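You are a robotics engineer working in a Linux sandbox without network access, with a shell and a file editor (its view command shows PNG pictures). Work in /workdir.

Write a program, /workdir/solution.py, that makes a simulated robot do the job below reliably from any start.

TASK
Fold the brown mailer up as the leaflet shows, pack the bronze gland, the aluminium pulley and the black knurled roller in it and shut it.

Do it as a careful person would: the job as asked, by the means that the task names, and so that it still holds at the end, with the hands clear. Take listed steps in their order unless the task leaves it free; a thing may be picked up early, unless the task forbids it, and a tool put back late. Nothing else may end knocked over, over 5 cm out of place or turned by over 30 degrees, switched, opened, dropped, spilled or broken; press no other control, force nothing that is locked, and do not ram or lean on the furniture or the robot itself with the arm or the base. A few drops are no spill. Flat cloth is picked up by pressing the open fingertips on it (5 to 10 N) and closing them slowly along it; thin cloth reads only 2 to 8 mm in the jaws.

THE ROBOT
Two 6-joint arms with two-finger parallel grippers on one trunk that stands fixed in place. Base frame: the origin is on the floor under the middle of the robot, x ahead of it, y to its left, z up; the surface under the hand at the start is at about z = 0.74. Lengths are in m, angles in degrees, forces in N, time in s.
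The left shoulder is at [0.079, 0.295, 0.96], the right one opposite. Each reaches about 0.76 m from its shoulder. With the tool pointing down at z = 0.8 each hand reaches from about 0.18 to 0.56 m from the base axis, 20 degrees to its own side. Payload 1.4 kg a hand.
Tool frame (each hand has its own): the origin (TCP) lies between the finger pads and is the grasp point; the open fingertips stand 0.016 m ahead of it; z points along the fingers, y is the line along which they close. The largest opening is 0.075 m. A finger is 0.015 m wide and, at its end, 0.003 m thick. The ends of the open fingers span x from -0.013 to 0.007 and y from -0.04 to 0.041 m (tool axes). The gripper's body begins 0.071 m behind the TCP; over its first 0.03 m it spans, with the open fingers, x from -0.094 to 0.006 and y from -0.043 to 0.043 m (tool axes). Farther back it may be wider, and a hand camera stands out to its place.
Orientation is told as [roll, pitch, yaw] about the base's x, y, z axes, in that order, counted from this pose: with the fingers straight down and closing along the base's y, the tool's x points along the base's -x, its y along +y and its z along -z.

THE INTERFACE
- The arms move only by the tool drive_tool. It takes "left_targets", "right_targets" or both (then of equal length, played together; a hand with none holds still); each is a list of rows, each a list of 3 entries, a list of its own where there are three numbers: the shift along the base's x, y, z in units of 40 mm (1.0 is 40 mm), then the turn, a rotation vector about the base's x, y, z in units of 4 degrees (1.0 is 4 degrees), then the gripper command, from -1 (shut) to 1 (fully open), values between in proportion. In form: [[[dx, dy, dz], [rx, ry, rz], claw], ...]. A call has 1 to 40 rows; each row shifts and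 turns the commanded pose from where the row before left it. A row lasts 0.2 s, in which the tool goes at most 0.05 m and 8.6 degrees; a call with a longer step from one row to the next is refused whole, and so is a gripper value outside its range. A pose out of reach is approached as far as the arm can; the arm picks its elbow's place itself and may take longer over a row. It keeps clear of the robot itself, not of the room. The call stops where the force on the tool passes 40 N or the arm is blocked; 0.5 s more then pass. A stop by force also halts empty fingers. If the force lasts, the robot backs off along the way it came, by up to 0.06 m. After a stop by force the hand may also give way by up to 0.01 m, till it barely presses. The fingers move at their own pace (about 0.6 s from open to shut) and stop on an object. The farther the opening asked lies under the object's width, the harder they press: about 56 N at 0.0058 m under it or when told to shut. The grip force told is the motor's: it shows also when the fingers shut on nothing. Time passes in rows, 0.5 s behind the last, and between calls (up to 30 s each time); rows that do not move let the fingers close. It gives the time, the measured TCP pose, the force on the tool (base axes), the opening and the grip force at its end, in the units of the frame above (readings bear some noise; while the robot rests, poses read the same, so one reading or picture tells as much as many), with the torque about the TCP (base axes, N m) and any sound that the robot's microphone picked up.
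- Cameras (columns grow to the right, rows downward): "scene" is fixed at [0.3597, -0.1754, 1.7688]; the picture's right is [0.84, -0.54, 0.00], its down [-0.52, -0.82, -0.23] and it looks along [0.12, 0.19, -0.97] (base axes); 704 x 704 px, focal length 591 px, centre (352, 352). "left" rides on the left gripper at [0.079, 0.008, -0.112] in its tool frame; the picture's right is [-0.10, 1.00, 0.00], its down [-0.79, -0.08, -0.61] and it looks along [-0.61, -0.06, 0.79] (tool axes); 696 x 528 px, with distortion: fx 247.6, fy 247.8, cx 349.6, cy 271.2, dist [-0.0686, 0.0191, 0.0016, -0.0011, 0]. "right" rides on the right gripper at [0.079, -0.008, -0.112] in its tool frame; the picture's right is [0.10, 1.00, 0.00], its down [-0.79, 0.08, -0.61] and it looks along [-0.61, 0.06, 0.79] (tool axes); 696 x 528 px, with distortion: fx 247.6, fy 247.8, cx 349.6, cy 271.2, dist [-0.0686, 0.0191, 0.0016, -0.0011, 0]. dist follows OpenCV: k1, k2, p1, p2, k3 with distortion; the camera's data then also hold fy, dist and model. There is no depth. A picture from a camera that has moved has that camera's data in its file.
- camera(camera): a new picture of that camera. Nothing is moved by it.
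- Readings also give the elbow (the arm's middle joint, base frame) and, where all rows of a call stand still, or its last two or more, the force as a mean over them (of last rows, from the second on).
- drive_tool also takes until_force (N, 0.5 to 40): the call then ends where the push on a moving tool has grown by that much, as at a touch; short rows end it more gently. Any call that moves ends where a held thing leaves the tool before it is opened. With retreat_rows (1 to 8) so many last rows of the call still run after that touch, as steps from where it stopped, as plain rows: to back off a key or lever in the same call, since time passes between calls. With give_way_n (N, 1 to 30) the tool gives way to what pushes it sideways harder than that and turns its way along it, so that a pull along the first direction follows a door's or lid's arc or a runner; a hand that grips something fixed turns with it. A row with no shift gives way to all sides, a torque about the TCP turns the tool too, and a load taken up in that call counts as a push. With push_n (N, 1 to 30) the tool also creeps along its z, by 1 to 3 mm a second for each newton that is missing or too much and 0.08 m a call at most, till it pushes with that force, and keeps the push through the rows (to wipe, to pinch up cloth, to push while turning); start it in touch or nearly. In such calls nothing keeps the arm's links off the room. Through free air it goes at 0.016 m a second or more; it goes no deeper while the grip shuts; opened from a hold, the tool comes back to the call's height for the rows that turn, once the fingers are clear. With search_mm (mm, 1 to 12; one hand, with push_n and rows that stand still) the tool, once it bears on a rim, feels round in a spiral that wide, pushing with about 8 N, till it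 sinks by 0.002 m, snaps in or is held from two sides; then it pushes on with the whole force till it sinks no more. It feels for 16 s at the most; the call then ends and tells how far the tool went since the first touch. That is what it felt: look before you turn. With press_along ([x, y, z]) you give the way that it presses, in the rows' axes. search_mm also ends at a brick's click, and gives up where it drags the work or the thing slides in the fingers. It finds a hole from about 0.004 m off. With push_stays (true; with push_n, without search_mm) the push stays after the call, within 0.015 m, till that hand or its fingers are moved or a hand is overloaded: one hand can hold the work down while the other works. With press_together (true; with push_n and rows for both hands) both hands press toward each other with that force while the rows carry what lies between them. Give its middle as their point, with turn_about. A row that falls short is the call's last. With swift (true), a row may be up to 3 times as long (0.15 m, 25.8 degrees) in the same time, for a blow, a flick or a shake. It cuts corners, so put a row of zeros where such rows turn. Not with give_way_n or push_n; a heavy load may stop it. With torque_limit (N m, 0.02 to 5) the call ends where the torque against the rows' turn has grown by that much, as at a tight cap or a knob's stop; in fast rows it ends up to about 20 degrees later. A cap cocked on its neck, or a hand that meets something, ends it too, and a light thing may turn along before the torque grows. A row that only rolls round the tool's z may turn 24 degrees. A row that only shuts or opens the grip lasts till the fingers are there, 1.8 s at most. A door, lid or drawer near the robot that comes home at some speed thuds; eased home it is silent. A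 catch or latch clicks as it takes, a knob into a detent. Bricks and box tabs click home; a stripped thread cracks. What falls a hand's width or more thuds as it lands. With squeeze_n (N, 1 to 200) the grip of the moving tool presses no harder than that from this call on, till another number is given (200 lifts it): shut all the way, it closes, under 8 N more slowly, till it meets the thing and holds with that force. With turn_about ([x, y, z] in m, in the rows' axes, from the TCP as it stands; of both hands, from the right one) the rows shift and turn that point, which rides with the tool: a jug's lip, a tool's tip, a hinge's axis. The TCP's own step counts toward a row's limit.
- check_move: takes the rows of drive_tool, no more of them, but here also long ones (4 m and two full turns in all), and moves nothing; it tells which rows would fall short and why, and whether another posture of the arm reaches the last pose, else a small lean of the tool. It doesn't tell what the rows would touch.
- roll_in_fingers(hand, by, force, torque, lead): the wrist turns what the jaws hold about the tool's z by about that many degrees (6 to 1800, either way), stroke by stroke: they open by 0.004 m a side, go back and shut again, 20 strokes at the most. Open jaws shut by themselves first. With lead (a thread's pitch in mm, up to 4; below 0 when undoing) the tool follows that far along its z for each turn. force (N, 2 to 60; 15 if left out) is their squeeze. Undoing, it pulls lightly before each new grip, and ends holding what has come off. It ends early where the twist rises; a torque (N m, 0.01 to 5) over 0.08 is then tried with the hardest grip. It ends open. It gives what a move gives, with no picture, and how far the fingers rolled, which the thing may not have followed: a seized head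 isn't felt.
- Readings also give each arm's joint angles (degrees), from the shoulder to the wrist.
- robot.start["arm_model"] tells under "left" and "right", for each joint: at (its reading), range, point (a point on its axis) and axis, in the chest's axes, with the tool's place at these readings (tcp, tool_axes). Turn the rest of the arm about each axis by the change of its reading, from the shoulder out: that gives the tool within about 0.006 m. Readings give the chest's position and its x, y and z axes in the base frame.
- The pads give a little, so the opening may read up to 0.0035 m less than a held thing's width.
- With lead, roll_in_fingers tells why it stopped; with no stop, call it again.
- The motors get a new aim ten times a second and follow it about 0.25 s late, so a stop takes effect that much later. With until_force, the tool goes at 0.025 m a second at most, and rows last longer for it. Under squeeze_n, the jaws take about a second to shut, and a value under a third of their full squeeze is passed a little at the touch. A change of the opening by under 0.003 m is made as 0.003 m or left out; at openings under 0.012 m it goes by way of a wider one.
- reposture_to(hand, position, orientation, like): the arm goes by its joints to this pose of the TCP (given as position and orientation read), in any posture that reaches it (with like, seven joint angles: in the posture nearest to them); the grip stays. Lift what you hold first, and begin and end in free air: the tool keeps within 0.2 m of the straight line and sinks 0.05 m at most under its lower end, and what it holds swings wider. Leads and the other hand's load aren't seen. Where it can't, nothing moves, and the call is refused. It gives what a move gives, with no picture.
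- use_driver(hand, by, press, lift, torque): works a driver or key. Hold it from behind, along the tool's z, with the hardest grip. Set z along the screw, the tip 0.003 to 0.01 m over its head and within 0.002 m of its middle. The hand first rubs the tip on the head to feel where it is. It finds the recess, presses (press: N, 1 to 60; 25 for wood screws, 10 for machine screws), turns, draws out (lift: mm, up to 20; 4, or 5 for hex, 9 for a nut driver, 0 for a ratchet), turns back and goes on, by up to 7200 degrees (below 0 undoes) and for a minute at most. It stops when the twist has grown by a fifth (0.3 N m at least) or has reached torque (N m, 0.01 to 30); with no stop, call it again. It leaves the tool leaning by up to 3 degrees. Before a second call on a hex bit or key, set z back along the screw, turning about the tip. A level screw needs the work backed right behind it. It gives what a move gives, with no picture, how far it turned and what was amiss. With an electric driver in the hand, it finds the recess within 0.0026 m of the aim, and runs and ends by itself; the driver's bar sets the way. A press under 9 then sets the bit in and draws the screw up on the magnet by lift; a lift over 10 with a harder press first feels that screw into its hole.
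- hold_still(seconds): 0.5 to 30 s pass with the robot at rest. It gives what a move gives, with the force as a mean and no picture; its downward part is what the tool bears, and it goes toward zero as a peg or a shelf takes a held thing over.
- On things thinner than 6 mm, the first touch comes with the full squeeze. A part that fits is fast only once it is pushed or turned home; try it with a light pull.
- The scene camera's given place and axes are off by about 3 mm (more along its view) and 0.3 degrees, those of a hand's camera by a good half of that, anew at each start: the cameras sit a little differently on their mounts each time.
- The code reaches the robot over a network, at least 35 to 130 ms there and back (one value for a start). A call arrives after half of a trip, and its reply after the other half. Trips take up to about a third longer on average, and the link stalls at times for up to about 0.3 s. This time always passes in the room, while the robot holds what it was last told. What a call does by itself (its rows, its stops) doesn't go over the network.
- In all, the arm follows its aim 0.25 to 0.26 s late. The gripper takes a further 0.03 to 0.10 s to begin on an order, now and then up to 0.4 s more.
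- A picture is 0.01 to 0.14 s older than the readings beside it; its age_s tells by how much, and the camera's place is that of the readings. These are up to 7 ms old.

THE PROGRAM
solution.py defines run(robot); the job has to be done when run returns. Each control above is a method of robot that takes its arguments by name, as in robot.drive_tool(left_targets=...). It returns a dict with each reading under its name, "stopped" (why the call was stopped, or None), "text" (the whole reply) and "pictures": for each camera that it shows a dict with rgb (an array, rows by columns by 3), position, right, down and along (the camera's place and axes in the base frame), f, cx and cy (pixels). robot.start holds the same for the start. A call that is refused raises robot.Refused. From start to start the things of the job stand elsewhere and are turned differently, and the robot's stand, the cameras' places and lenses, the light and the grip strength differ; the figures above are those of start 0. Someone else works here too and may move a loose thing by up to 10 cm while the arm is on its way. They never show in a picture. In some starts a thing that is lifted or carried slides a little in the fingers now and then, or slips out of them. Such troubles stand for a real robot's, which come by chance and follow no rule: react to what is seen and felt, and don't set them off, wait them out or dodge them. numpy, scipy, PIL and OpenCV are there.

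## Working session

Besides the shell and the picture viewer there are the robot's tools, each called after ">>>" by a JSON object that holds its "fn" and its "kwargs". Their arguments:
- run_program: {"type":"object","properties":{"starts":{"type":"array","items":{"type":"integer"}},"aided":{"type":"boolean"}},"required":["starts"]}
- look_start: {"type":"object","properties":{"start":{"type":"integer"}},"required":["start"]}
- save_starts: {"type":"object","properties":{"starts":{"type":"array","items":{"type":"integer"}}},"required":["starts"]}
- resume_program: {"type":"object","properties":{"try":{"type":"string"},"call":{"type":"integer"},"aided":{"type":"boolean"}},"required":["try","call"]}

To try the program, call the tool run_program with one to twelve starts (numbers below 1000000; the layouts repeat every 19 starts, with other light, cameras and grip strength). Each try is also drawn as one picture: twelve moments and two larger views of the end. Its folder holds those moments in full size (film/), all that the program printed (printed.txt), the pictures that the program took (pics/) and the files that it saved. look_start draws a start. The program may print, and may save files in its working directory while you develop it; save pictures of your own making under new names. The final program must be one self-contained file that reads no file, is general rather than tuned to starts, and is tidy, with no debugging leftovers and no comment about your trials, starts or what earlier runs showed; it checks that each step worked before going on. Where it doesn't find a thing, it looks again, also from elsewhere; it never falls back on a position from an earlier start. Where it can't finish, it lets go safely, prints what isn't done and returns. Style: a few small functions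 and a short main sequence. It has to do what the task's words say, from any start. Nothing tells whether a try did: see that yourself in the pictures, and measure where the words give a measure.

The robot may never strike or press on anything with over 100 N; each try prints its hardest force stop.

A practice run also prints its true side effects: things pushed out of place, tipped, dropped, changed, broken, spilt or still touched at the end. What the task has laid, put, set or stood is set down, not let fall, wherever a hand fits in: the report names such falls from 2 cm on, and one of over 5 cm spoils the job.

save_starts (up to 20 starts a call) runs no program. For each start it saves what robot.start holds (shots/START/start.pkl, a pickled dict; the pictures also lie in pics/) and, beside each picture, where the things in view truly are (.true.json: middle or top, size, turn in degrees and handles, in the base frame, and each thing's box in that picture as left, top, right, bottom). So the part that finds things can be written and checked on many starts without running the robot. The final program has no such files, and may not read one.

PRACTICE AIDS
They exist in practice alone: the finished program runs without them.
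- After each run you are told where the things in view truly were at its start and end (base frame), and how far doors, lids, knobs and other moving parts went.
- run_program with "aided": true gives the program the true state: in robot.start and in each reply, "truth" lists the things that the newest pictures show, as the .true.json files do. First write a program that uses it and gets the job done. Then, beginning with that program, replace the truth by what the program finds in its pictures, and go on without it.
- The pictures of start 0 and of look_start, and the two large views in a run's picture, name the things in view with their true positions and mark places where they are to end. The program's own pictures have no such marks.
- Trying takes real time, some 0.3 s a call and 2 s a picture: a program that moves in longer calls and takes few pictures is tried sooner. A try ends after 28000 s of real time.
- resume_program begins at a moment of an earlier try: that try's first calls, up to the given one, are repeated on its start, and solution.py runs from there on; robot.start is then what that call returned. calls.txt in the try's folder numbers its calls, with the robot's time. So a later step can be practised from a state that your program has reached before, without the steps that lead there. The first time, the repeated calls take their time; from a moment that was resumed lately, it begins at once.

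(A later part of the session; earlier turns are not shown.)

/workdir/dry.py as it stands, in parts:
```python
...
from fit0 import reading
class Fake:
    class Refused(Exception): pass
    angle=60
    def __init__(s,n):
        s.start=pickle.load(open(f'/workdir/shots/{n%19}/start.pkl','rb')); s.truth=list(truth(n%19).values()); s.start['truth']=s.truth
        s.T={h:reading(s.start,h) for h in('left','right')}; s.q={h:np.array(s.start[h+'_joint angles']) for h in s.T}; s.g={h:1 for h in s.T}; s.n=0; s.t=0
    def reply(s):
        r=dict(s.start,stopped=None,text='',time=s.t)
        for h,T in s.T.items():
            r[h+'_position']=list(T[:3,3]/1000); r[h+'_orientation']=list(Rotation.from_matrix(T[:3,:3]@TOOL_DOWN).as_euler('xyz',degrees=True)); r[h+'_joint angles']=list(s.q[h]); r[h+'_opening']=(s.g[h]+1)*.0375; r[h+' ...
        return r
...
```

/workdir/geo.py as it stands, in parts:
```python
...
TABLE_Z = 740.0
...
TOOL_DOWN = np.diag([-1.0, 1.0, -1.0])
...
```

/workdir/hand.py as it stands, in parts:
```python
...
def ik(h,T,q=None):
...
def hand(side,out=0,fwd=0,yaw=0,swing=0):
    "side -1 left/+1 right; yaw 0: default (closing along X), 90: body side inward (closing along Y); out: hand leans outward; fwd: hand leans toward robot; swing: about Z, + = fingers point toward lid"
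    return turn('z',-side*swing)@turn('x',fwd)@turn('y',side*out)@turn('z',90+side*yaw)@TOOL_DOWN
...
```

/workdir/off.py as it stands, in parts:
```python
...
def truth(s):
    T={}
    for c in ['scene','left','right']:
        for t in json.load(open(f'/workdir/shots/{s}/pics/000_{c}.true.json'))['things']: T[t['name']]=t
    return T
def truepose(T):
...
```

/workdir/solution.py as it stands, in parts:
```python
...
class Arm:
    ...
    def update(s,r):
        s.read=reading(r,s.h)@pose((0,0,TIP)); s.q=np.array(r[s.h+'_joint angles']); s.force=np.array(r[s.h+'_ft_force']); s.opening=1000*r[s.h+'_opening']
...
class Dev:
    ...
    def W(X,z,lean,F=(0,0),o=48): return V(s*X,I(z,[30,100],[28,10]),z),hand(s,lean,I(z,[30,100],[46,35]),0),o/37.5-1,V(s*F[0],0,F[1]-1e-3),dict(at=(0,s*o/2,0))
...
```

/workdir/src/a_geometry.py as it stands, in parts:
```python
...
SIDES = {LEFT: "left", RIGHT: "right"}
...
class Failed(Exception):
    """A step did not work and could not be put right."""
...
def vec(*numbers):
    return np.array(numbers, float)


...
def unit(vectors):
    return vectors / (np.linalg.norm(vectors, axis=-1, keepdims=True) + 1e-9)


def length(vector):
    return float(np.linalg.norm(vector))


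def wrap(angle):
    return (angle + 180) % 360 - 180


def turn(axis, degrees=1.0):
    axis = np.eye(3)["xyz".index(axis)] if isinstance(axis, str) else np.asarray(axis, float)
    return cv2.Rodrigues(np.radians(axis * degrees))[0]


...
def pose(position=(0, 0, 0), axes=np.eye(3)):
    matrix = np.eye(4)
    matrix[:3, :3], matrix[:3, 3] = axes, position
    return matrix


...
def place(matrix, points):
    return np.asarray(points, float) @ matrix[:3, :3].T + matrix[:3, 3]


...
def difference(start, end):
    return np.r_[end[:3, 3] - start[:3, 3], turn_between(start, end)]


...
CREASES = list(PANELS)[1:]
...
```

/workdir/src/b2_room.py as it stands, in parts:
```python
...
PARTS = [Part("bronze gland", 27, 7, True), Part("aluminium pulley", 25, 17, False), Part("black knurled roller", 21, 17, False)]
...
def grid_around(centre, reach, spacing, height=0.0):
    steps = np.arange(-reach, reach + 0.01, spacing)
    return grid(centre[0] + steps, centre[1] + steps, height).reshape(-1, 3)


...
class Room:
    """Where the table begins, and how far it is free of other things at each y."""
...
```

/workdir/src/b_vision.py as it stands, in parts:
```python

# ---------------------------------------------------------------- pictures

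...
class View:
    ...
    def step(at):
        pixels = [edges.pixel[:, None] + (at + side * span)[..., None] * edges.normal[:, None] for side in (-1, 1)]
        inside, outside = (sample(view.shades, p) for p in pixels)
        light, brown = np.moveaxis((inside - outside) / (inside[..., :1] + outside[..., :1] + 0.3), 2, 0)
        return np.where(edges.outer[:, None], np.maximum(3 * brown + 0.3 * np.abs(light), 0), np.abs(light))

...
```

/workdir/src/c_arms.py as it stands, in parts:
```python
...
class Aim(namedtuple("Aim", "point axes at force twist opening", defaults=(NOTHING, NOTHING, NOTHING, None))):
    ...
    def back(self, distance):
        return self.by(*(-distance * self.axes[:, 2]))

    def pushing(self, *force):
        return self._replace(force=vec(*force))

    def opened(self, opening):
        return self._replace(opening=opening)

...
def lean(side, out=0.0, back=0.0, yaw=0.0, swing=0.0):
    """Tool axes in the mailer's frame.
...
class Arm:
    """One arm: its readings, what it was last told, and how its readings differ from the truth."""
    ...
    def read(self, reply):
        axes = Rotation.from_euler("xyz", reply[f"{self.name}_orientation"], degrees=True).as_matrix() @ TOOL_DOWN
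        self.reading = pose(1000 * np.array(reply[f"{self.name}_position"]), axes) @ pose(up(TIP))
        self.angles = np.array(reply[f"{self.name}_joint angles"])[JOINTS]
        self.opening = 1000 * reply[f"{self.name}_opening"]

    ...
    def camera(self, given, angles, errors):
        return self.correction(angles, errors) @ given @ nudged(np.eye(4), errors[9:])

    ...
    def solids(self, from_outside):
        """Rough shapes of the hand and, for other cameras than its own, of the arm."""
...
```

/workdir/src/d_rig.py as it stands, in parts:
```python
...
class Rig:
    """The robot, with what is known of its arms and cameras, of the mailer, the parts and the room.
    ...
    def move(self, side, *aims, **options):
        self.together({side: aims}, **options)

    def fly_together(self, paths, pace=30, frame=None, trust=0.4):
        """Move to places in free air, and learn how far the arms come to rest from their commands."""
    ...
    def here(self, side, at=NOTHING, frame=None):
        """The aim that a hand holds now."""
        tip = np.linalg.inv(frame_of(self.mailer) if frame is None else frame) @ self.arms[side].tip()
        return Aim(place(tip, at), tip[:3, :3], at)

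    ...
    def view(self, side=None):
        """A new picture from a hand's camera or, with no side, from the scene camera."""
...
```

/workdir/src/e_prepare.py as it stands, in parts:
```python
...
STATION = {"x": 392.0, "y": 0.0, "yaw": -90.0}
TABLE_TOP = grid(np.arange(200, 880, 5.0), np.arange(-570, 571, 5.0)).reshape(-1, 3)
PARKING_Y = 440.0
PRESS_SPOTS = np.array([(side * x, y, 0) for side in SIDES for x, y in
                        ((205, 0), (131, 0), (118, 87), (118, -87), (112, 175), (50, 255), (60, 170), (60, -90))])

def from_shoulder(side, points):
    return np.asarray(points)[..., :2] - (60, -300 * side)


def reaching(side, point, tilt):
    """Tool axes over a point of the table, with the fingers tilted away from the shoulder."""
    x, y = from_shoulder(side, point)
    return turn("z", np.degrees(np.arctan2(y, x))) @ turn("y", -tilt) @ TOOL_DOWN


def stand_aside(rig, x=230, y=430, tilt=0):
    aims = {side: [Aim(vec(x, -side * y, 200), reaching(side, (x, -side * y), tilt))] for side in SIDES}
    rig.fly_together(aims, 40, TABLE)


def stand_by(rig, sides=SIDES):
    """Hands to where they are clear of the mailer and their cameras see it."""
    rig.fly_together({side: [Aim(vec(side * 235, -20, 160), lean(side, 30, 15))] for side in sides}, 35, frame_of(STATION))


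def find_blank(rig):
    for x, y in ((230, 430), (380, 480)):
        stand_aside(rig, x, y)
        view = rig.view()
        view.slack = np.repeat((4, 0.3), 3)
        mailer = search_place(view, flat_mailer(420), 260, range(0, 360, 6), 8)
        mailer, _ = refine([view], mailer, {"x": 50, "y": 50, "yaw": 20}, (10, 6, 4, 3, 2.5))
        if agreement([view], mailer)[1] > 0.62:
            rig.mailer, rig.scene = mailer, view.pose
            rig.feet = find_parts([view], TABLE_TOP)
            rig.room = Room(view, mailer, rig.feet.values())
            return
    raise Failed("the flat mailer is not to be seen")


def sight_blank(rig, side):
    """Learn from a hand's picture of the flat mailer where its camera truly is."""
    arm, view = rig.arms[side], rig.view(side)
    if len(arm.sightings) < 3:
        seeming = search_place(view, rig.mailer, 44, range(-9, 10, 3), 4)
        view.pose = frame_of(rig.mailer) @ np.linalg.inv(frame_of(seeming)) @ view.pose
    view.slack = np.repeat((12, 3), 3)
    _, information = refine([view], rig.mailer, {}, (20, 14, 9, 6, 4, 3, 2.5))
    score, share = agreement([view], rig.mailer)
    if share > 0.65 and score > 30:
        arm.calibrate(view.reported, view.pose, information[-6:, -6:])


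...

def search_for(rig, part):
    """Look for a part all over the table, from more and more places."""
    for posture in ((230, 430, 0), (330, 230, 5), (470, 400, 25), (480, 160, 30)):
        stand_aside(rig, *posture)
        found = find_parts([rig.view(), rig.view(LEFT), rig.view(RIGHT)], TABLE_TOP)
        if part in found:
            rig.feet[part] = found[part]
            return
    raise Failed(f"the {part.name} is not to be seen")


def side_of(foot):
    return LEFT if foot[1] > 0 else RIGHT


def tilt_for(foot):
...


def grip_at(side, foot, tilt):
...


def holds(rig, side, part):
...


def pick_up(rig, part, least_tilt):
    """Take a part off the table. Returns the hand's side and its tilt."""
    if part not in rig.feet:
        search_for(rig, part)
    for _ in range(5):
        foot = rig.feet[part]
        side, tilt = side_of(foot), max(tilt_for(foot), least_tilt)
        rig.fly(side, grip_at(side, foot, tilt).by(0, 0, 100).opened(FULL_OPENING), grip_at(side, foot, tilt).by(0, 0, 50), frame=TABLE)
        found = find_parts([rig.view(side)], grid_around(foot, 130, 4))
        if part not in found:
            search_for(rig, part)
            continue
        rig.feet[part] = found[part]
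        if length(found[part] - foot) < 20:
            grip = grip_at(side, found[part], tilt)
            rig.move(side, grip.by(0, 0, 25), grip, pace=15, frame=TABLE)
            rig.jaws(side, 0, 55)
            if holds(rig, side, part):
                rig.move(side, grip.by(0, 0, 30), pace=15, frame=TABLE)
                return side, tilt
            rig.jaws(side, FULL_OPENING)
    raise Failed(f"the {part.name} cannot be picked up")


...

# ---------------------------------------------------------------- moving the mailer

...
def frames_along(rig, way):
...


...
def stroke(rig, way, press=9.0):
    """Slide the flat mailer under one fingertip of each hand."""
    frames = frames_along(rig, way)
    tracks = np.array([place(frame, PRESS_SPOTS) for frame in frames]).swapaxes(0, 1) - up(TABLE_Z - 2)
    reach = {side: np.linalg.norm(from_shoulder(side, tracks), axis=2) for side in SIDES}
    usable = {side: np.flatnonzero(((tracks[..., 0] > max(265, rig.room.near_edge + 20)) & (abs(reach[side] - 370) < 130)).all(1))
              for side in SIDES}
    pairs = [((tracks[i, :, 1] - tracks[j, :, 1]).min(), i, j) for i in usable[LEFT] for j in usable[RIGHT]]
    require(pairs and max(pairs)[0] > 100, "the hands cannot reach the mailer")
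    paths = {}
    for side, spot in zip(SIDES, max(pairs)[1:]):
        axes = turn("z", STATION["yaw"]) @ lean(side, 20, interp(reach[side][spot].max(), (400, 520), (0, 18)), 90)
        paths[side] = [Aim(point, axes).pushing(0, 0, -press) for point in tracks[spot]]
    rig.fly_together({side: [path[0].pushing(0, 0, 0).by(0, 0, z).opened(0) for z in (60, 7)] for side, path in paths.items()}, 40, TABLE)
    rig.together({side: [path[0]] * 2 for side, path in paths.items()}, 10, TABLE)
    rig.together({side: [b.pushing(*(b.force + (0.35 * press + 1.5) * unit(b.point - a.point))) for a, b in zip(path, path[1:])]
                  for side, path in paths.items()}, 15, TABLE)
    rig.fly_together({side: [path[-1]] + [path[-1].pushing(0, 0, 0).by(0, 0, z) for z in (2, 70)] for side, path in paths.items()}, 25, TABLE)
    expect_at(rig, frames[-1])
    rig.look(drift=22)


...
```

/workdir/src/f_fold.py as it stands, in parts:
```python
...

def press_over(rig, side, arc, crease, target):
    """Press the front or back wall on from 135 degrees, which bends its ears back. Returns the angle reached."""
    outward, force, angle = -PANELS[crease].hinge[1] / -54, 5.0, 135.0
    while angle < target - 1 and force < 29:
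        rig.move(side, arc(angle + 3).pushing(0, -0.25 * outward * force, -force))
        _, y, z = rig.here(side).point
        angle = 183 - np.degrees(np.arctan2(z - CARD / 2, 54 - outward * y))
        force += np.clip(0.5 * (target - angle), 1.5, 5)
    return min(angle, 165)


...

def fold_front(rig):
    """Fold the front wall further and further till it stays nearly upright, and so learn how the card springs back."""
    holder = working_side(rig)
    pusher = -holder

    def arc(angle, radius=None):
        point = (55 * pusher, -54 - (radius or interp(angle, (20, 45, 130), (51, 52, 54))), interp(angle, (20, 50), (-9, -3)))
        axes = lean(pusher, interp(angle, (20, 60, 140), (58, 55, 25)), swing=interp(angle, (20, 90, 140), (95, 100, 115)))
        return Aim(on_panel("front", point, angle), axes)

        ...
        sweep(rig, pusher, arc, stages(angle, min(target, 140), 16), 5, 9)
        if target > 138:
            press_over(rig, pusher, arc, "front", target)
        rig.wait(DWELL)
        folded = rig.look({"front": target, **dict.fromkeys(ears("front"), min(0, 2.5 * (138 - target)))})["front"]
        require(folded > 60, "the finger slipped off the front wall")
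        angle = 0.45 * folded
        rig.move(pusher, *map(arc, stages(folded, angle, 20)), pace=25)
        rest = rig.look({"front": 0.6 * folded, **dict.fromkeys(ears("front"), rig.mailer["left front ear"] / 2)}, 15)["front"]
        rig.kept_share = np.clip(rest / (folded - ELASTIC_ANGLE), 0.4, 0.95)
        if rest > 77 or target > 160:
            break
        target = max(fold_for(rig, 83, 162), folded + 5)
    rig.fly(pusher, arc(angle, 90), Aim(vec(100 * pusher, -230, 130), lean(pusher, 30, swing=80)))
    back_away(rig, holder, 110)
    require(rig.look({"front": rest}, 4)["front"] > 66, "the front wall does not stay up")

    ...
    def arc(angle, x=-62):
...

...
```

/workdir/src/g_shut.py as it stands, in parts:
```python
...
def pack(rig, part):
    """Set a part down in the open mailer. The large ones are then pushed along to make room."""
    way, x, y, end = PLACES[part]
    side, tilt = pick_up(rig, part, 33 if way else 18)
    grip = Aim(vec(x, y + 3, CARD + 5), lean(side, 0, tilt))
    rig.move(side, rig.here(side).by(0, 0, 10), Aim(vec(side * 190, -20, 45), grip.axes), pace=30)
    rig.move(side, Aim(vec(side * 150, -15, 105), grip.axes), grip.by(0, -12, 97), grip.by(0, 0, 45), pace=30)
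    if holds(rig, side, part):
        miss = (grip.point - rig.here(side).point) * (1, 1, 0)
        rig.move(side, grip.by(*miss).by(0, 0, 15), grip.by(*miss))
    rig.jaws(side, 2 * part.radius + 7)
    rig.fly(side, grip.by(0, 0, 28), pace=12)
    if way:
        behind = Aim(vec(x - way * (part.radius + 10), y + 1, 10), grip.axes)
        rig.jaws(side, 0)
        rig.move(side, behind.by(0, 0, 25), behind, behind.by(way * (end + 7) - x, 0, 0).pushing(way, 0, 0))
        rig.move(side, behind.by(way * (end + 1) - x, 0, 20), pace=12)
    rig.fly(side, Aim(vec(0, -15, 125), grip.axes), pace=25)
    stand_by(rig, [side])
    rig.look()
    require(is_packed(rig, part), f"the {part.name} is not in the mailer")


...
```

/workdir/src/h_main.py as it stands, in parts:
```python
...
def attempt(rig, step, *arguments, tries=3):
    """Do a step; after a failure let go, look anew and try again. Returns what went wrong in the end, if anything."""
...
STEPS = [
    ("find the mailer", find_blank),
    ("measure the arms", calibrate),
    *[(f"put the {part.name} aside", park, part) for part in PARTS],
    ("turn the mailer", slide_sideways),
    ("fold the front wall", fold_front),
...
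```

```bash
cd /workdir; cat > src/z_dev.py <<'E'


# ---- dev hook
import pickle as _pk, time as _time, base64 as _b64, zlib as _zl, traceback as _tb
np.set_printoptions(precision=1, suppress=True, linewidth=220)
_LONG = {'front wall': 'front', 'back wall': 'back', 'lid': 'lid', 'tuck flap': 'flap'}
_SH = {'front': 'F', 'back': 'B', 'lid': 'Lid', 'flap': 'Fl'}
_S = dict(T={}, t=0, n=0, states={}, looks=[], seen=set())
STATE, FROM, UNTIL, TRIES = None, 0, 99, 3
def log(*a):
    with open('log.txt', 'a') as f: print(f"[{_S['n']} t{_S['t']:.0f}]", *a, file=f)
def _short(n): return _SH.get(n) or ''.join(w[0] for w in n.split())
def _truth():
    T = _S['T']
    if 'brown mailer' not in T: return None
    m = T['brown mailer']; o = dict(x=1000*m['centre'][0], y=1000*m['centre'][1], yaw=m['yaw'])
    for n, x in T.items():
        if 'now' in x and n in _S['seen']: w = n[13:]; o[_LONG.get(w, w.replace('outer wall', 'outer').replace('inner wall', 'inner').replace('wall top', 'top').replace('lid wing', 'wing'))] = x['now']
    return o
def _where(k=2): return '<'.join(f.name for f in _tb.extract_stack()[::-1][k:k+2])
_call, _look, _jaws, _tog, _require, _fp, _cal, _agree = Rig.call, Rig.look, Rig.jaws, Rig.together, require, find_parts, Arm.calibrate, agreement
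def call(self, control, **a):
    r = _call(self, control, **a); _S['t'] = r['time']; _S['n'] += 1; t = r.get('truth') or []
    if control == 'camera':
        for x in (t['things'] if isinstance(t, dict) else t): _S['T'][x['name']] = x; _S['seen'].add(x['name'])
    else: _S['seen'] = set()
    ex = [l for l in r['text'].split('\n') if any(k in l for k in ('short by', 'heard', 'stopped in'))]
    if ex: log('  !!', *[e.split('as far as the arm can')[-1][:200] for e in ex])
    _S['r'] = r
    return r
def agreement(*a, **k):
    _S['share'] = _agree(*a, **k); return _S['share']
def look(self, *a, **k):
    try: return _look(self, *a, **k)
    finally:
        m, tr = self.mailer, _truth(); p = lambda m: vec(m['x'], m['y'], wrap(m['yaw']))
        s = ' '.join(f"{_short(n)}={m[n]:.0f}" + (f"({tr[n]:.0f})" if tr and n in tr and abs(tr[n]-m[n]) > 1.5 else '') for n in CREASES if (abs(m[n]) > 3 and n not in self.locked) or tr and abs(tr.get(n, m[n])-m[n]) > 3)
        log('LOOK', _where(), p(m), (p(m)-p(tr)) if tr else '', f"tilt{_S['T']['brown mailer']['tilt']}" if tr and _S['T']['brown mailer']['tilt'] else '', f"sh{_S['share'][1]:.2f}", s)
        _S['looks'].append(dict(n=_S['n'], t=_S['t'], mailer=dict(m), truth=tr, args=(a, k), arms=_pk.dumps({s: {k: v for k, v in x.__dict__.items() if k != 'sightings'} for s, x in self.arms.items()})))
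def jaws(self, side, opening, *a):
    o = _jaws(self, side, opening, *a); log('  jaws', SIDES[side][0], opening, '->', round(o, 1), _S['r'][SIDES[side]+'_grip_force']); return o
def together(self, paths, pace=10, frame=None, **k):
    r = _tog(self, paths, pace, frame, **k)
    log('  mv', _where(), *[f"{SIDES[s][0]} {p[-1].point} e{self.here(s, p[-1].at, frame).point-p[-1].point}" + (f" F{p[-1].force}" if length(p[-1].force) else '') for s, p in paths.items()]); return r
def require(c, trouble):
    if not c: log('FAILED', trouble)
    _require(c, trouble)
def find_parts(*a):
    f = _fp(*a); log('PARTS', _where(), *[f"{p.name[:5]} {v[:2]}" + (f" e{v[:2]-1000*vec(*_S['T'][p.name]['centre'][:2])}" if p.name in _S['T'] else '') for p, v in f.items()]); return f
def _calibrate(self, given, seen, info):
    before = difference(self.camera(given, self.angles, self.errors), seen); _cal(self, given, seen, info)
    log('CAL', self.name, len(self.sightings), before, difference(self.camera(given, self.angles, self.errors), seen), np.round(_S['share'], 2))
Rig.call, Rig.look, Rig.jaws, Rig.together, Arm.calibrate = call, look, jaws, together, _calibrate
def run(robot):
    if STATE:
        rig = Rig.__new__(Rig); d, _S['n'] = _pk.loads(_zl.decompress(_b64.b64decode(STATE))); rig.__dict__.update(d); rig.robot = robot
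        rig.arms = {}
        for s, x in d['arms'].items(): rig.arms[s] = Arm.__new__(Arm); rig.arms[s].__dict__.update(x)
        rig.feet = {p: d['feet'][p.name] for p in PARTS if p.name in d['feet']}
        if d['room']: rig.room = Room.__new__(Room); rig.room.__dict__.update(d['room'])
    else: rig = Rig(robot)
    for i, (name, step, *args) in list(enumerate(STEPS))[FROM:UNTIL+1]:
        d = {**rig.__dict__, 'robot': None, 'arms': {s: a.__dict__ for s, a in rig.arms.items()}, 'room': rig.room and rig.room.__dict__, 'feet': {p.name: f for p, f in rig.feet.items()}}
        _S['states'][i] = (_S['n'], _S['t'], _pk.dumps((d, _S['n']))); log('=====', i, name, 'k', rig.kept_share)
        def noted(rig, *args):
            try: step(rig, *args)
            except Failed as f: print(f"t{_S['t']:.0f} {i} {name}: {str(f)[:90]}"); log('EXC', f); raise
        try: trouble = attempt(rig, noted, *args, tries=TRIES)
        finally: _pk.dump(dict(states=_S['states'], looks=_S['looks']), open('states.pkl', 'wb'))
        if i == 1: log('ERRORS', *[a.errors for a in rig.arms.values()], 'edge', rig.room.near_edge, 'limit', rig.room.limits[[50, 80, 110, 140, 170]])
        if trouble: print('GAVE UP'); break
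    else: print('ALL DONE')
    log('END'); print('k', rig.kept_share and round(rig.kept_share, 2), 't', round(_S['t']))
E
cat > build.sh <<'E'
#!/bin/bash
# build.sh            -> clean solution.py ; build.sh dev [extra files] -> with dev hook
cd /workdir; F="src/a_geometry.py src/b_vision.py src/b2_room.py src/c_arms.py src/d_rig.py src/e_prepare.py src/f_fold.py src/g_shut.py src/h_main.py"
if [ "$1" = dev ]; then shift; cat $F src/z_dev.py "$@" > solution.py; else cat $F > solution.py; fi; python3 -m py_compile solution.py
E
chmod +x build.sh
cat > dry2.py <<'E'
"dry2.py START [k] : runs the src program against a fake robot (limits, keep-out, hand-hand) with vision bypassed"
import sys,pickle,traceback,glob
from hand import *
from off import truth,truepose
from fit0 import reading
src=open('dry.py').read(); exec(src[src.index('class Fake'):src.index("        if W:")]+'''        if W: print(f'call {s.n}','<'.join(f'{f.name}:{f.lineno}' for f in traceback.extract_stack()[::-1] if f.filename=='sol' and f.name not in('call','drive','together','move','fly','fly_together','attempt','run'))[:70],*[v[1] for v in W.values()],sep='  ')
        return s.reply()
''')
n=int(sys.argv[1]); K=float(sys.argv[2]) if len(sys.argv)>2 else 0.63; UNTIL=int(sys.argv[3]) if len(sys.argv)>3 else 99
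G={}; code=''.join(open(f).read() for f in sorted(glob.glob('src/[a-h]*.py'),key=lambda f:f.replace('b2_','b_z'))); open('/tmp/sol.py','w').write(code); exec(compile(code,'sol','exec'),G)
f=Fake(n); T=truth(n%19); M=truepose(T); Rig=G['Rig']; rig=Rig(f); S={}
def look(self,expected=None,*a,**k):
    e=dict(expected or {})
    if 'front' in e and sys._getframe(1).f_code.co_name=='fold_front' and 'left front ear' in e:
        if 'fold' in S: e['front']=K*(S.pop('fold')-9.5)
        else: S['fold']=e['front']
    if e.get('back')==82: e['back']=78
    self.mailer={**self.mailer,**e}; return self.mailer
Rig.look=look; view=Rig.view
def find_blank(rig):
    p=f.start['pictures']['scene']; v=G['View'](p,rig.tables['scene'],rig.scene,(1,1),[x for a in rig.arms.values() for x in a.solids(True)])
    G['stand_aside'](rig); rig.mailer=G['flat_mailer'](*M[:2,3],np.degrees(np.arctan2(M[1,0],M[0,0]))); rig.feet={P:1000*np.array([*T[P.name]['centre'][:2],.74]) for P in G['PARTS']}; rig.room=G['Room'](v,rig.mailer,rig.feet.values())
    print('mailer',[round(rig.mailer[k]) for k in('x','y','yaw')],'edge',rig.room.near_edge)
Rig.view=lambda *a:None
G['STEPS'][0]=('find',find_blank); G['find_parts']=lambda *a:dict(rig.feet); G['holds']=lambda *a:True; G['sight_blank']=lambda rig,side:rig.arms[side].sightings.append(0)
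jaws=Rig.jaws
def j(self,side,o,sq=200):
    jaws(self,side,o,sq); return o or {14:62,18:60}.get(sq,6)
Rig.jaws=j
def po(rig,side,arc,crease,target):
    out=np.sign(G['PANELS'][crease].hinge[1])
    for a,F in((140,9),(150,15),(160,22)):
        if a<target+5: rig.move(side,arc(a+3).pushing(0,-.25*out*F,-F))
    return target
G['press_over']=po; here=Rig.here
def tog(self,paths,pace=10,frame=None,**k):
    for s,p in paths.items(): S[s]=(G['frame_of'](self.mailer) if frame is None else frame)@pose(p[-1].point,p[-1].axes)@pose(-np.array(p[-1].at,float))
    return tog0(self,paths,pace,frame,**k)
tog0=Rig.together; Rig.together=tog
for s,a in rig.arms.items(): a.tip=(lambda s,a:lambda:S.get(s,a.reading))(s,a)
def req(c,t):
    if not c: print('  require failed:',t)
G['require']=req
for name,step,*args in G['STEPS'][:UNTIL+1]:
    t=f.t; step(rig,*args)
    if len(sys.argv)>4: print('==',name,round(f.t-t),[round(rig.mailer[k]) for k in('x','y','yaw')])
print('dry ok',f.n,'calls',round(f.t),'s')
E
time python3 dry2.py 10 0.63 99 v 2>&1 | cut -c1-200
```

```text
mailer [371, 37, -101] edge 236.0
== find 3 [371, 37, -101]
== measure the arms 19 [371, 37, -101]
== put the bronze gland aside 12 [371, 37, -101]
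== put the aluminium pulley aside 13 [371, 37, -101]
== put the black knurled roller aside 14 [371, 37, -101]
== turn the mailer 21 [392, -44, -165]
== fold the front wall 47 [392, -44, -165]
== turn the mailer back 14 [392, 0, -90]
== raise the back wall 37 [392, 0, -90]
== make room for the back wall 0 [392, 0, -90]
== fold the back wall 29 [392, 0, -90]
== fold the left ears 49 [392, 0, -90]
== fold the right ears 48 [392, 0, -90]
== roll in the right wall 88 [392, 0, -90]
== roll in the left wall 77 [392, 0, -90]
== pack the bronze gland 25 [392, 0, -90]
== pack the aluminium pulley 25 [392, 0, -90]
== pack the black knurled roller 19 [392, 0, -90]
== fold the flap and the wings 55 [392, 0, -90]
== shut the lid 28 [392, 0, -90]
dry ok 367 calls 624 s
real	0m8.994s
user	0m8.518s
sys	0m0.431s
```

```bash
cd /workdir; seq 0 18 | xargs -P2 -I{} sh -c 'python3 dry2.py {} 0.63 10 > /tmp/dry{}.txt 2>&1'; for i in $(seq 0 18); do echo "$i: $(cut -c1-170 /tmp/dry$i.txt | grep -v '^dry ok' | head -7)"; done
```

```text
0: mailer [438, 74, -60] edge 276.0
call 19  pick_up:873<park:897  l UNREACH=-9@15/17 J3
call 20  pick_up:881<park:897  l UNREACH=-5@4/4 J3
call 21  jaws:731<pick_up:882<park:897  l UNREACH=-5@3/3 J3
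call 22  pick_up:884<park:897  l UNREACH=-5@1/3 J3
call 23  park:902  l UNREACH=-358@1/15 J2
call 24  park:904  l UNREACH=-227@1/5 J2
1: mailer [400, -45, -100] edge 240.0
2: call 1  stand_aside:784  r keepout=5@4/11 cam
mailer [456, 145, -171] edge 292.0
3: mailer [432, -168, -40] edge 236.0
4: call 1  stand_aside:784  r keepout=2@4/10 cam
mailer [500, -4, 35] edge 232.0
5: call 1  stand_aside:784  r keepout=1@4/10 cam
mailer [394, 85, -47] edge 184.0
6: call 1  stand_aside:784  r keepout=2@4/10 cam
mailer [525, 49, 106] edge 188.0
7: mailer [269, -10, -84] edge 176.0
8: call 1  stand_aside:784  r keepout=1@4/10 cam
mailer [358, -80, -30] edge 180.0
9: mailer [425, -101, -95] edge 288.0
10: mailer [371, 37, -101] edge 236.0
11: mailer [399, 38, -85] edge 284.0
12: mailer [475, 12, 62] edge 228.0
13: call 1  stand_aside:784  r keepout=3@4/10 cam
mailer [302, 59, -103] edge 180.0
  require failed: the hands cannot reach the mailer
14: call 1  stand_aside:784  l keepout=4@4/9 cam
mailer [471, -88, -27] edge 232.0
15: call 1  stand_aside:784  r keepout=5@4/9 cam
mailer [548, 84, 131] edge 280.0
  require failed: the hands cannot reach the mailer
Traceback (most recent call last):
  File "/workdir/dry2.py", line 45, in <module>
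    t=f.t; step(rig,*args)
           ~~~~^^^^^^^^^^^
16: call 1  stand_aside:784  r keepout=3@4/10 cam
mailer [313, 54, -97] edge 184.0
call 20  pick_up:881<park:897  l keepout=6@4/4 cam
call 21  jaws:731<pick_up:882<park:897  l keepout=6@1/3 cam
call 22  pick_up:884<park:897  l keepout=6@1/3 cam
  require failed: the hands cannot reach the mailer
17: call 1  stand_aside:784  r keepout=5@4/11 cam
mailer [396, 111, -131] edge 184.0
18: call 1  stand_aside:784  r keepout=5@4/11 cam
mailer [282, 126, -102] edge 180.0
```

```bash
cd /workdir; cat > /tmp/r1.py <<'E'
import sys; sys.path.insert(0,'/workdir')
from hand import *
for z in(4,17):
  for t in(45,52,56,60):
    R=turn('y',-t)@TOOL_DOWN; q=None
    for rho in range(640,800,4):
        q,e=ik('left',pose((60+rho,300,740+z),R),q)
        if e>1: break
    print(z,t,rho-4,end=' | ')
print()
for b in(0,18,30,40):
    R=turn('z',-90)@hand(1,20,b,90); out=[]
    for az in(0,20,40,60):
        q=None
        for rho in range(400,800,5):
            q,e=ik('right',pose((60+rho*np.cos(np.radians(az)),-300+rho*np.sin(np.radians(az)),742),R),q)
            if e>1: break
        out.append(rho-5)
    print(b,out)
E
python3 /tmp/r1.py
python3 - <<'E'
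s=open('/workdir/dry2.py').read()
s=s.replace("def req(c,t):","st=G['stroke']\ndef stroke(rig,way):\n    if len(sys.argv)>4: print('   stroke',[round(rig.mailer[k]) for k in('x','y','yaw')],way)\n    st(rig,way)\nG['stroke']=stroke\ndef req(c,t):")
s=s.replace("print('  require failed:',t)","print('  require failed:',t,sys._getframe(1).f_locals.get('pairs','') and max(sys._getframe(1).f_locals['pairs']))")
open('/workdir/dry2.py','w').write(s)
E
for i in 13 16 15; do python3 dry2.py $i 0.63 7 v 2>&1 | grep -v "^==.*aside\|^call\|^  *File\|^    " ; done
```

```text
4 45 688 | 4 52 712 | 4 56 724 | 4 60 732 | 17 45 688 | 17 52 712 | 17 56 724 | 17 60 736 | 
0 [535, 550, 565, 575]
18 [615, 625, 625, 615]
30 [665, 675, 660, 635]
40 [700, 705, 690, 650]
mailer [302, 59, -103] edge 180.0
== find 3 [302, 59, -103]
== measure the arms 19 [302, 59, -103]
   stroke [302, 59, -103] [ 85.  -98.3 -42. ]
  require failed: the hands cannot reach the mailer (np.float64(20.07096411211576), np.int64(9), np.int64(12))
   stroke [387, -39, -145] [  5.4  -6.2 -19.8]
== turn the mailer 22 [391, -46, -165]
== fold the front wall 47 [391, -46, -165]
== turn the mailer back 14 [338, 0, -90]
dry ok 82 calls 142 s
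mailer [313, 54, -97] edge 184.0
== find 3 [313, 54, -97]
== measure the arms 19 [313, 54, -97]
   stroke [313, 54, -97] [  81.1 -101.6  -42. ]
  require failed: the hands cannot reach the mailer (np.float64(2.934755956812154), np.int64(9), np.int64(12))
   stroke [394, -48, -139] [ -2.3   2.9 -26.3]
== turn the mailer 22 [392, -45, -165]
== fold the front wall 47 [392, -45, -165]
== turn the mailer back 14 [331, 0, -90]
dry ok 82 calls 144 s
mailer [548, 84, 131] edge 280.0
== find 2 [548, 84, 131]
== measure the arms 19 [548, 84, 131]
   stroke [548, 84, 131] [-100.2  -82.9   42. ]
   stroke [448, 1, 173] [-61.8 -51.1  29.2]
  require failed: the hands cannot reach the mailer []
Traceback (most recent call last):
ValueError: max() iterable argument is empty
```

```bash
cd /workdir; python3 - <<'E'
s=open('src/e_prepare.py').read()
a=s.index("PRESS_SPOTS ="); b=s.index("\n\n\ndef from_shoulder")
s=s[:a]+'''PRESS_SPOTS = np.array([(side * x, y, 0) for side in SIDES for x, y in (
    (210, -28), (210, 28), (131, -32), (131, 32), (120, 85), (120, -85), (112, 175), (50, 255), (60, 200), (60, 145), (60, 88), (60, 0), (60, -90))])'''+s[b:]
a=s.index("def stroke("); b=s.index("    rig.fly_together({side: [path[0].pushing")
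s=s[:a]+'''def pressing_paths(rig, frames, press):
    """For each hand the path of the best spot to press on while the mailer goes through some frames, if there is one."""
    tracks = np.array([place(frame, PRESS_SPOTS) for frame in frames]).swapaxes(0, 1) - up(TABLE_Z - 2)
    reach = {side: np.linalg.norm(from_shoulder(side, tracks), axis=2) for side in SIDES}
    usable = {side: np.flatnonzero(((tracks[..., 0] > max(255, rig.room.near_edge + 20)) & (abs(reach[side] - 395) < 165)).all(1))
              for side in SIDES}
    pairs = [(np.linalg.norm(tracks[i, 0] - tracks[j, 0]) - 2 * max(reach[LEFT][i].max(), reach[RIGHT][j].max(), 480), i, j)
             for i in usable[LEFT] for j in usable[RIGHT] if (tracks[i, :, 1] - tracks[j, :, 1]).min() > 120]
    paths = {}
    for side, spot in zip(SIDES, max(pairs, default=())[1:]):
        axes = turn("z", STATION["yaw"]) @ lean(side, 20, interp(reach[side][spot].max(), (400, 560), (0, 24)), 90)
        paths[side] = [Aim(point, axes).pushing(0, 0, -press) for point in tracks[spot]]
    return paths


def stroke(rig, way, press=9.0):
    """Slide the flat mailer along a way, or a part of it, under one fingertip of each hand."""
    for share in ((1, 1, 1), (1, 1, 0.6), (0.6, 0.6, 0.3), (0.5, 0.5, 0)):
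        frames = frames_along(rig, way * share)
        paths = pressing_paths(rig, frames, press)
        if paths:
            break
    require(paths, "the hands cannot reach the mailer")
'''+s[b:]
a=s.index("def pick_up("); b=s.index("# ---------------------------------------------------------------- moving the mailer")
s=s[:a]+'''def draw_in(rig, part):
    """Press on a part that lies too far off to be gripped, and drag it nearer."""
    foot = rig.feet[part]
    side, inward = side_of(foot), -np.append(unit(from_shoulder(side_of(foot), foot)), 0)
    top = Aim(foot + 13 * inward + up(17 - TABLE_Z), reaching(side, foot, 56), opening=0)
    rig.fly(side, top.by(0, 0, 40).by(*(20 * inward)), top.by(0, 0, 10), frame=TABLE)
    rig.move(side, top.pushing(0, 0, -4), top.by(*(85 * inward)).pushing(*(2 * inward - up(4))), frame=TABLE)
    rig.fly(side, top.by(*(85 * inward)).by(0, 0, 40), frame=TABLE)
    rig.feet[part] = foot + 80 * inward


def pick_up(rig, part, least_tilt):
    """Take a part off the table. Returns the hand's side and its tilt."""
    for _ in range(6):
        foot = whereabouts(rig, part)
        side, tilt = side_of(foot), max(tilt_for(foot), least_tilt)
        above = grip_at(side, foot, tilt).back(25).opened(FULL_OPENING)
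        rig.fly(side, above.by(0, 0, 80), above.by(0, 0, 35), frame=TABLE)
        if not see_again(rig, part, side, 130) or length(rig.feet[part] - foot) > 20:
            continue
        if length(from_shoulder(side, foot)) > 670:
            draw_in(rig, part)
            continue
        grip = grip_at(side, rig.feet[part], tilt)
        rig.move(side, grip.by(0, 0, 25), grip, pace=15, frame=TABLE)
        rig.jaws(side, 0, 55)
        if holds(rig, side, part):
            rig.move(side, grip.by(0, 0, 30), pace=15, frame=TABLE)
            return side, tilt
        rig.jaws(side, FULL_OPENING)
    raise Failed(f"the {part.name} cannot be picked up")


def parking_spot(rig, part, side):
    others = [foot for other, foot in rig.feet.items() if other != part]
    spots = [vec(x, -side * PARKING_Y, TABLE_Z) for x in (365, 455, 545)]
    return max(spots, key=lambda spot: min([length(spot - foot) for foot in others] + [85]))


def park(rig, part):
    """Set a part down at the side, out of the mailer's way and within easy reach."""
    for _ in range(4):
        foot = whereabouts(rig, part)
        if abs(foot[1]) > PARKING_Y - 35 and foot[0] > 340 and tilt_for(foot) < 30:
            return
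        side, tilt = pick_up(rig, part, tilt_for(parking_spot(rig, part, side_of(foot))))
        rig.feet[part] = parking_spot(rig, part, side)
        grip = grip_at(side, rig.feet[part], tilt)
        rig.move(side, grip.by(0, 0, 30), pace=25, frame=TABLE)
        if holds(rig, side, part):
            rig.move(side, grip.by(0, 0, 10), grip, frame=TABLE)
        rig.jaws(side, FULL_OPENING)
        rig.fly(side, grip.by(0, 0, 40), grip.by(0, 0, 100), frame=TABLE)
        see_again(rig, part, side, 40)
    raise Failed(f"the {part.name} cannot be put aside")


'''+s[b:]
a=s.index("def search_for("); b=s.index("def side_of")
s=s[:a]+'''def whereabouts(rig, part):
    """Where a part stands. One that is lost is looked for all over the table, from more and more places."""
    for posture in ((250, 430, 0), (330, 230, 5), (470, 400, 25), (480, 160, 30)):
        if part not in rig.feet:
            stand_aside(rig, *posture)
            rig.feet.update(find_parts([rig.view(), rig.view(LEFT), rig.view(RIGHT)], TABLE_TOP))
    require(part in rig.feet, f"the {part.name} is not to be seen")
    return rig.feet[part]


def see_again(rig, part, side, reach):
    """Look with one hand near where a part was, and note where it is now or that it is lost."""
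    found = find_parts([rig.view(side)], grid_around(rig.feet.pop(part), reach, 4))
    if part in found:
        rig.feet[part] = found[part]
    return part in found


'''+s[b:]
s=s.replace("def stand_aside(rig, x=230, y=430, tilt=0)","def stand_aside(rig, x=250, y=430, tilt=0)").replace("((230, 430), (380, 480))","((250, 430), (380, 480))")
open('src/e_prepare.py','w').write(s)
s=open('src/g_shut.py').read()
s=s.replace("    rig.move(side, rig.here(side).by(0, 0, 10), Aim(","    del rig.feet[part]\n    rig.move(side, rig.here(side).by(0, 0, 10), Aim(")
open('src/g_shut.py','w').write(s)
s=open('dry2.py').read()
s=s.replace("G['find_parts']=lambda *a:dict(rig.feet);","G['see_again']=G['is_packed']=lambda *a:True;")
s=s.replace("sys._getframe(1).f_locals.get('pairs','') and max(sys._getframe(1).f_locals['pairs'])","")
s=s.replace("    st(rig,way)","    t=f.n; st(rig,way); S['strokes']=S.get('strokes',0)+1").replace("print('dry ok',","print('dry ok',S.get('strokes'),")
open('dry2.py','w').write(s)
E
seq 0 18 | xargs -P2 -I{} sh -c 'python3 dry2.py {} 0.63 10 > /tmp/dry{}.txt 2>&1'; for i in $(seq 0 18); do echo "$i: $(cut -c1-170 /tmp/dry$i.txt | grep -v '^mailer' | head -7)"; done; python3 dry2.py 10 0.85 | tail
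```

```text
0: dry ok 1 110 calls 212 s
1: dry ok 2 110 calls 210 s
2: dry ok 2 110 calls 206 s
3: dry ok 2 110 calls 209 s
4: dry ok 2 102 calls 195 s
5: dry ok 2 118 calls 221 s
6: dry ok 3 114 calls 218 s
7: dry ok 2 110 calls 211 s
8: dry ok 1 114 calls 211 s
9: dry ok 2 110 calls 211 s
10: dry ok 2 110 calls 211 s
11: dry ok 2 110 calls 214 s
12: dry ok 2 110 calls 210 s
13: dry ok 2 118 calls 222 s
14: dry ok 2 110 calls 207 s
15: dry ok 2 110 calls 210 s
16: dry ok 2 118 calls 223 s
17: call 11  pick_up:890<park:918  l keepout=-12@9/9 cam
call 12  pick_up:897<park:918  l keepout=-9@1/5 cam
call 13  jaws:731<pick_up:898<park:918  l keepout=-3@1/3 cam
call 14  pick_up:900<park:918  l keepout=-3@1/3 cam
dry ok 2 102 calls 197 s
18: dry ok 2 102 calls 198 s
mailer [371, 37, -101] edge 236.0
dry ok 2 351 calls 599 s
```

```bash
cd /workdir; sed -i 's/for foot in others\] + \[85\]/for foot in others] + [76]/' src/e_prepare.py; python3 dry2.py 17 0.63 10; echo "UNTIL, TRIES = 6, 1" > /tmp/x.py; ./build.sh dev /tmp/x.py
```

```text
mailer [396, 111, -131] edge 184.0
dry ok 2 102 calls 195 s
```

>>> {"fn": "run_program", "kwargs": {"starts": [19,35], "aided": true}}

```text
start 19: the program crashed; ended at 3 s after 2 calls; force stops 0; side effects: none; picture: runs/077_start19/film.png
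truly, at the start (base frame, m): brown mailer middle [0.438, 0.074, 0.741], turned -60.0 degrees; bronze gland middle [0.469, 0.304, 0.748], turned 146.0 degrees; brown mailer inside top [0.442, 0.076, 0.743], turned -60.0 degrees; aluminium pulley middle [0.77, 0.261, 0.748], turned 176.0 degrees; black knurled roller middle [0.632, -0.307, 0.748], turned 83.0 degrees; brown mailer left inner wall middle [0.336, 0.25, 0.741], turned to 0.0 degrees (shut 90.0, open 0.0); brown mailer right front ear middle [0.423, -0.072, 0.741], turned to -0.0 degrees (shut 90.0, open 0.0); brown mailer left wall top middle [0.354, 0.22, 0.741], turned to 0.0 degrees (shut 90.0, open 0.0); brown mailer left outer wall middle [0.372, 0.188, 0.741], turned to -0.0 degrees (shut 90.0, open 0.0); brown mailer left front ear middle [0.305, 0.134, 0.741], turned to -0.0 degrees (shut 90.0, open 0.0); brown mailer front wall middle [0.363, 0.031, 0.741], turned to 0.0 degrees (shut 90.0, open 0.0); brown mailer left back ear middle [0.453, 0.22, 0.741], turned to 0.0 degrees (shut 90.0, open 0.0); brown mailer right outer wall middle [0.504, -0.04, 0.741], turned to -0.0 degrees (shut 90.0, open 0.0); brown mailer right wall top middle [0.522, -0.071, 0.741], turned to 0.0 degrees (shut 90.0, open 0.0); brown mailer right inner wall middle [0.54, -0.102, 0.741], turned to 0.0 degrees (shut 90.0, open 0.0); brown mailer left lid wing middle [0.532, 0.257, 0.741], turned to 0.0 degrees (shut 90.0, open 0.0)
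truly, at the end (base frame, m): brown mailer middle [0.438, 0.074, 0.741], turned -60.0 degrees; bronze gland middle [0.469, 0.304, 0.748], turned 146.0 degrees; brown mailer inside top [0.442, 0.076, 0.743], turned -60.0 degrees; aluminium pulley middle [0.77, 0.261, 0.748], turned 176.0 degrees; black knurled roller middle [0.632, -0.307, 0.748], turned 83.0 degrees; brown mailer left inner wall middle [0.336, 0.25, 0.741], turned to 0.0 degrees (shut 90.0, open 0.0); brown mailer left wall top middle [0.354, 0.22, 0.741], turned to 0.0 degrees (shut 90.0, open 0.0); brown mailer left outer wall middle [0.372, 0.188, 0.741], turned to -0.0 degrees (shut 90.0, open 0.0); brown mailer left back ear middle [0.453, 0.22, 0.741], turned to 0.0 degrees (shut 90.0, open 0.0); brown mailer left front ear middle [0.305, 0.134, 0.741], turned to -0.0 degrees (shut 90.0, open 0.0); brown mailer left lid wing middle [0.532, 0.257, 0.741], turned to 0.0 degrees (shut 90.0, open 0.0); brown mailer right front ear middle [0.423, -0.072, 0.741], turned to -0.0 degrees (shut 90.0, open 0.0)
truly, parts that move: brown mailer left inner wall turns from 90 (shut) to 0 (open) degrees: 0 at the start, 0 to 0 on the way, 0 at the end; brown mailer right front ear turns from 90 (shut) to 0 (open) degrees: -0 at the start, -0 to -0 on the way, -0 at the end; brown mailer left wall top turns from 90 (shut) to 0 (open) degrees: 0 at the start, 0 to 0 on the way, 0 at the end; brown mailer left outer wall turns from 90 (shut) to 0 (open) degrees: -0 at the start, -0 to -0 on the way, -0 at the end; brown mailer left front ear turns from 90 (shut) to 0 (open) degrees: -0 at the start, -0 to -0 on the way, -0 at the end; brown mailer front wall turns from 90 (shut) to 0 (open) degrees: 0 at the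 start, 0 to 0 on the way, 0 at the end; brown mailer left back ear turns from 90 (shut) to 0 (open) degrees: 0 at the start, 0 to 0 on the way, 0 at the end; brown mailer right outer wall turns from 90 (shut) to 0 (open) degrees: -0 at the start, -0 to -0 on the way, -0 at the end
Traceback (most recent call last):
  File "solution.py", line 1669, in run
    try: trouble = attempt(rig, noted, *args, tries=TRIES)
                   ~~~~~~~^^^^^^^^^^^^^^^^^^^^^^^^^^^^^^^^
  File "solution.py", line 1565, in attempt
    step(rig, *arguments)
    ~~~~^^^^^^^^^^^^^^^^^
  File "solution.py", line 1667, in noted
    try: step(rig, *args)
         ~~~~^^^^^^^^^^^^
  File "solution.py", line 795, in find_blank
    view = rig.view()
  File "solution.py", line 740, in view
    picture = self.call("camera", camera=camera)["pictures"][camera]
              ~~~~~~~~~^^^^^^^^^^^^^^^^^^^^^^^^^
  File "solution.py", line 1624, in call
    r = _call(self, control, **a); _S['t'] = r['time']; _S['n'] += 1; t = r.get('truth') or []
  File "solution.py", line 659, in call
    arm.read(reply)
    ~~~~~~~~^^^^^^^
  File "solution.py", line 541, in read
    axes = Rotation.from_euler("xyz", reply[f"{self.name}_orientation"], degrees=True).as_matrix() @ TOOL_DOWN
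                                      ~~~~~^^^^^^^^^^^^^^^^^^^^^^^^^^^^
KeyError: 'left_orientation'

start 35: the program crashed; ended at 3 s after 2 calls; force stops 0; side effects: none; picture: runs/077_start35/film.png
truly, at the start (base frame, m): brown mailer middle [0.313, 0.054, 0.741], turned -97.0 degrees; bronze gland middle [0.54, 0.201, 0.748], turned 119.0 degrees; brown mailer inside top [0.317, 0.054, 0.743], turned -97.0 degrees; aluminium pulley middle [0.314, 0.379, 0.748], turned 23.0 degrees; black knurled roller middle [0.449, -0.222, 0.748], turned 167.0 degrees; brown mailer left wall top middle [0.334, 0.221, 0.741], turned to 0.0 degrees (shut 90.0, open 0.0); brown mailer left inner wall middle [0.338, 0.256, 0.741], turned to 0.0 degrees (shut 90.0, open 0.0); brown mailer right outer wall middle [0.297, -0.076, 0.741], turned to -0.0 degrees (shut 90.0, open 0.0); brown mailer right front ear middle [0.213, -0.053, 0.741], turned to -0.0 degrees (shut 90.0, open 0.0); brown mailer left outer wall middle [0.329, 0.184, 0.741], turned to -0.0 degrees (shut 90.0, open 0.0); brown mailer right wall top middle [0.292, -0.113, 0.741], turned to 0.0 degrees (shut 90.0, open 0.0); brown mailer left back ear middle [0.413, 0.161, 0.741], turned to 0.0 degrees (shut 90.0, open 0.0); brown mailer right inner wall middle [0.288, -0.148, 0.741], turned to 0.0 degrees (shut 90.0, open 0.0); brown mailer front wall middle [0.227, 0.065, 0.741], turned to 0.0 degrees (shut 90.0, open 0.0); brown mailer right back ear middle [0.383, -0.075, 0.741], turned to 0.0 degrees (shut 90.0, open 0.0); brown mailer left front ear middle [0.243, 0.183, 0.741], turned to -0.0 degrees (shut 90.0, open 0.0)
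truly, at the end (base frame, m): brown mailer middle [0.313, 0.054, 0.741], turned -97.0 degrees; bronze gland middle [0.54, 0.201, 0.748], turned 119.0 degrees; brown mailer inside top [0.317, 0.054, 0.743], turned -97.0 degrees; aluminium pulley middle [0.314, 0.379, 0.748], turned 23.0 degrees; black knurled roller middle [0.449, -0.222, 0.748], turned 167.0 degrees; brown mailer left inner wall middle [0.338, 0.256, 0.741], turned to 0.0 degrees (shut 90.0, open 0.0); brown mailer left wall top middle [0.334, 0.221, 0.741], turned to 0.0 degrees (shut 90.0, open 0.0); brown mailer left front ear middle [0.243, 0.183, 0.741], turned to -0.0 degrees (shut 90.0, open 0.0); brown mailer left outer wall middle [0.329, 0.184, 0.741], turned to -0.0 degrees (shut 90.0, open 0.0); brown mailer right inner wall middle [0.288, -0.148, 0.741], turned to 0.0 degrees (shut 90.0, open 0.0); brown mailer left back ear middle [0.413, 0.161, 0.741], turned to 0.0 degrees (shut 90.0, open 0.0); brown mailer right wall top middle [0.292, -0.113, 0.741], turned to 0.0 degrees (shut 90.0, open 0.0); brown mailer right outer wall middle [0.297, -0.076, 0.741], turned to -0.0 degrees (shut 90.0, open 0.0); brown mailer front wall middle [0.227, 0.065, 0.741], turned to 0.0 degrees (shut 90.0, open 0.0); brown mailer left lid wing middle [0.498, 0.143, 0.741], turned to 0.0 degrees (shut 90.0, open 0.0); brown mailer right back ear middle [0.383, -0.075, 0.741], turned to 0.0 degrees (shut 90.0, open 0.0)
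truly, parts that move: brown mailer left wall top turns from 90 (shut) to 0 (open) degrees: 0 at the start, 0 to 0 on the way, 0 at the end; brown mailer left inner wall turns from 90 (shut) to 0 (open) degrees: 0 at the start, 0 to 0 on the way, 0 at the end; brown mailer right outer wall turns from 90 (shut) to 0 (open) degrees: -0 at the start, -0 to -0 on the way, -0 at the end; brown mailer right front ear turns from 90 (shut) to 0 (open) degrees: -0 at the start, -0 to -0 on the way, -0 at the end; brown mailer left outer wall turns from 90 (shut) to 0 (open) degrees: -0 at the start, -0 to -0 on the way, -0 at the end; brown mailer right wall top turns from 90 (shut) to 0 (open) degrees: 0 at the start, 0 to 0 on the way, 0 at the end; brown mailer left back ear turns from 90 (shut) to 0 (open) degrees: 0 at the start, 0 to 0 on the way, 0 at the end; brown mailer right inner wall turns from 90 (shut) to 0 (open) degrees: 0 at the start, 0 to 0 on the way, 0 at the end
Traceback (most recent call last):
  File "solution.py", line 1669, in run
    try: trouble = attempt(rig, noted, *args, tries=TRIES)
                   ~~~~~~~^^^^^^^^^^^^^^^^^^^^^^^^^^^^^^^^
  File "solution.py", line 1565, in attempt
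    step(rig, *arguments)
    ~~~~^^^^^^^^^^^^^^^^^
  File "solution.py", line 1667, in noted
    try: step(rig, *args)
         ~~~~^^^^^^^^^^^^
  File "solution.py", line 795, in find_blank
    view = rig.view()
  File "solution.py", line 740, in view
    picture = self.call("camera", camera=camera)["pictures"][camera]
              ~~~~~~~~~^^^^^^^^^^^^^^^^^^^^^^^^^
  File "solution.py", line 1624, in call
    r = _call(self, control, **a); _S['t'] = r['time']; _S['n'] += 1; t = r.get('truth') or []
  File "solution.py", line 659, in call
    arm.read(reply)
    ~~~~~~~~^^^^^^^
  File "solution.py", line 541, in read
    axes = Rotation.from_euler("xyz", reply[f"{self.name}_orientation"], degrees=True).as_matrix() @ TOOL_DOWN
                                      ~~~~~^^^^^^^^^^^^^^^^^^^^^^^^^^^^
KeyError: 'left_orientation'
```

```bash
cd /workdir; python3 - <<'E'
s=open('src/d_rig.py').read()
s=s.replace('''        picture = self.call("camera", camera=camera)["pictures"][camera]''','''        picture = self.robot.camera(camera=camera)["pictures"][camera]''')
open('src/d_rig.py','w').write(s)
s=open('src/z_dev.py').read()
a=s.index("def call(self"); b=s.index("    ex = [l for")
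s=s[:a]+'''class _Spy:
    def __init__(s, robot): s._r = robot
    def __getattr__(s, k): return getattr(s._r, k)
    def camera(s, camera):
        r = s._r.camera(camera=camera); _S['n'] += 1; t = r.get('truth') or []
        for x in (t['things'] if isinstance(t, dict) else t): _S['T'][x['name']] = x; _S['seen'].add(x['name'])
        return r
def call(self, control, **a):
    r = _call(self, control, **a); _S['t'] = r['time']; _S['n'] += 1; _S['seen'] = set()
'''+s[b:]
s=s.replace("def run(robot):\n","def run(robot):\n    robot = _Spy(robot)\n")
open('src/z_dev.py','w').write(s)
E
wc -l src/*; ./build.sh dev /tmp/x.py
```

```text
  197 src/a_geometry.py
   79 src/b2_room.py
  200 src/b_vision.py
  141 src/c_arms.py
  143 src/d_rig.py
  239 src/e_prepare.py
  391 src/f_fold.py
  153 src/g_shut.py
   58 src/h_main.py
   78 src/z_dev.py
 1679 total
```

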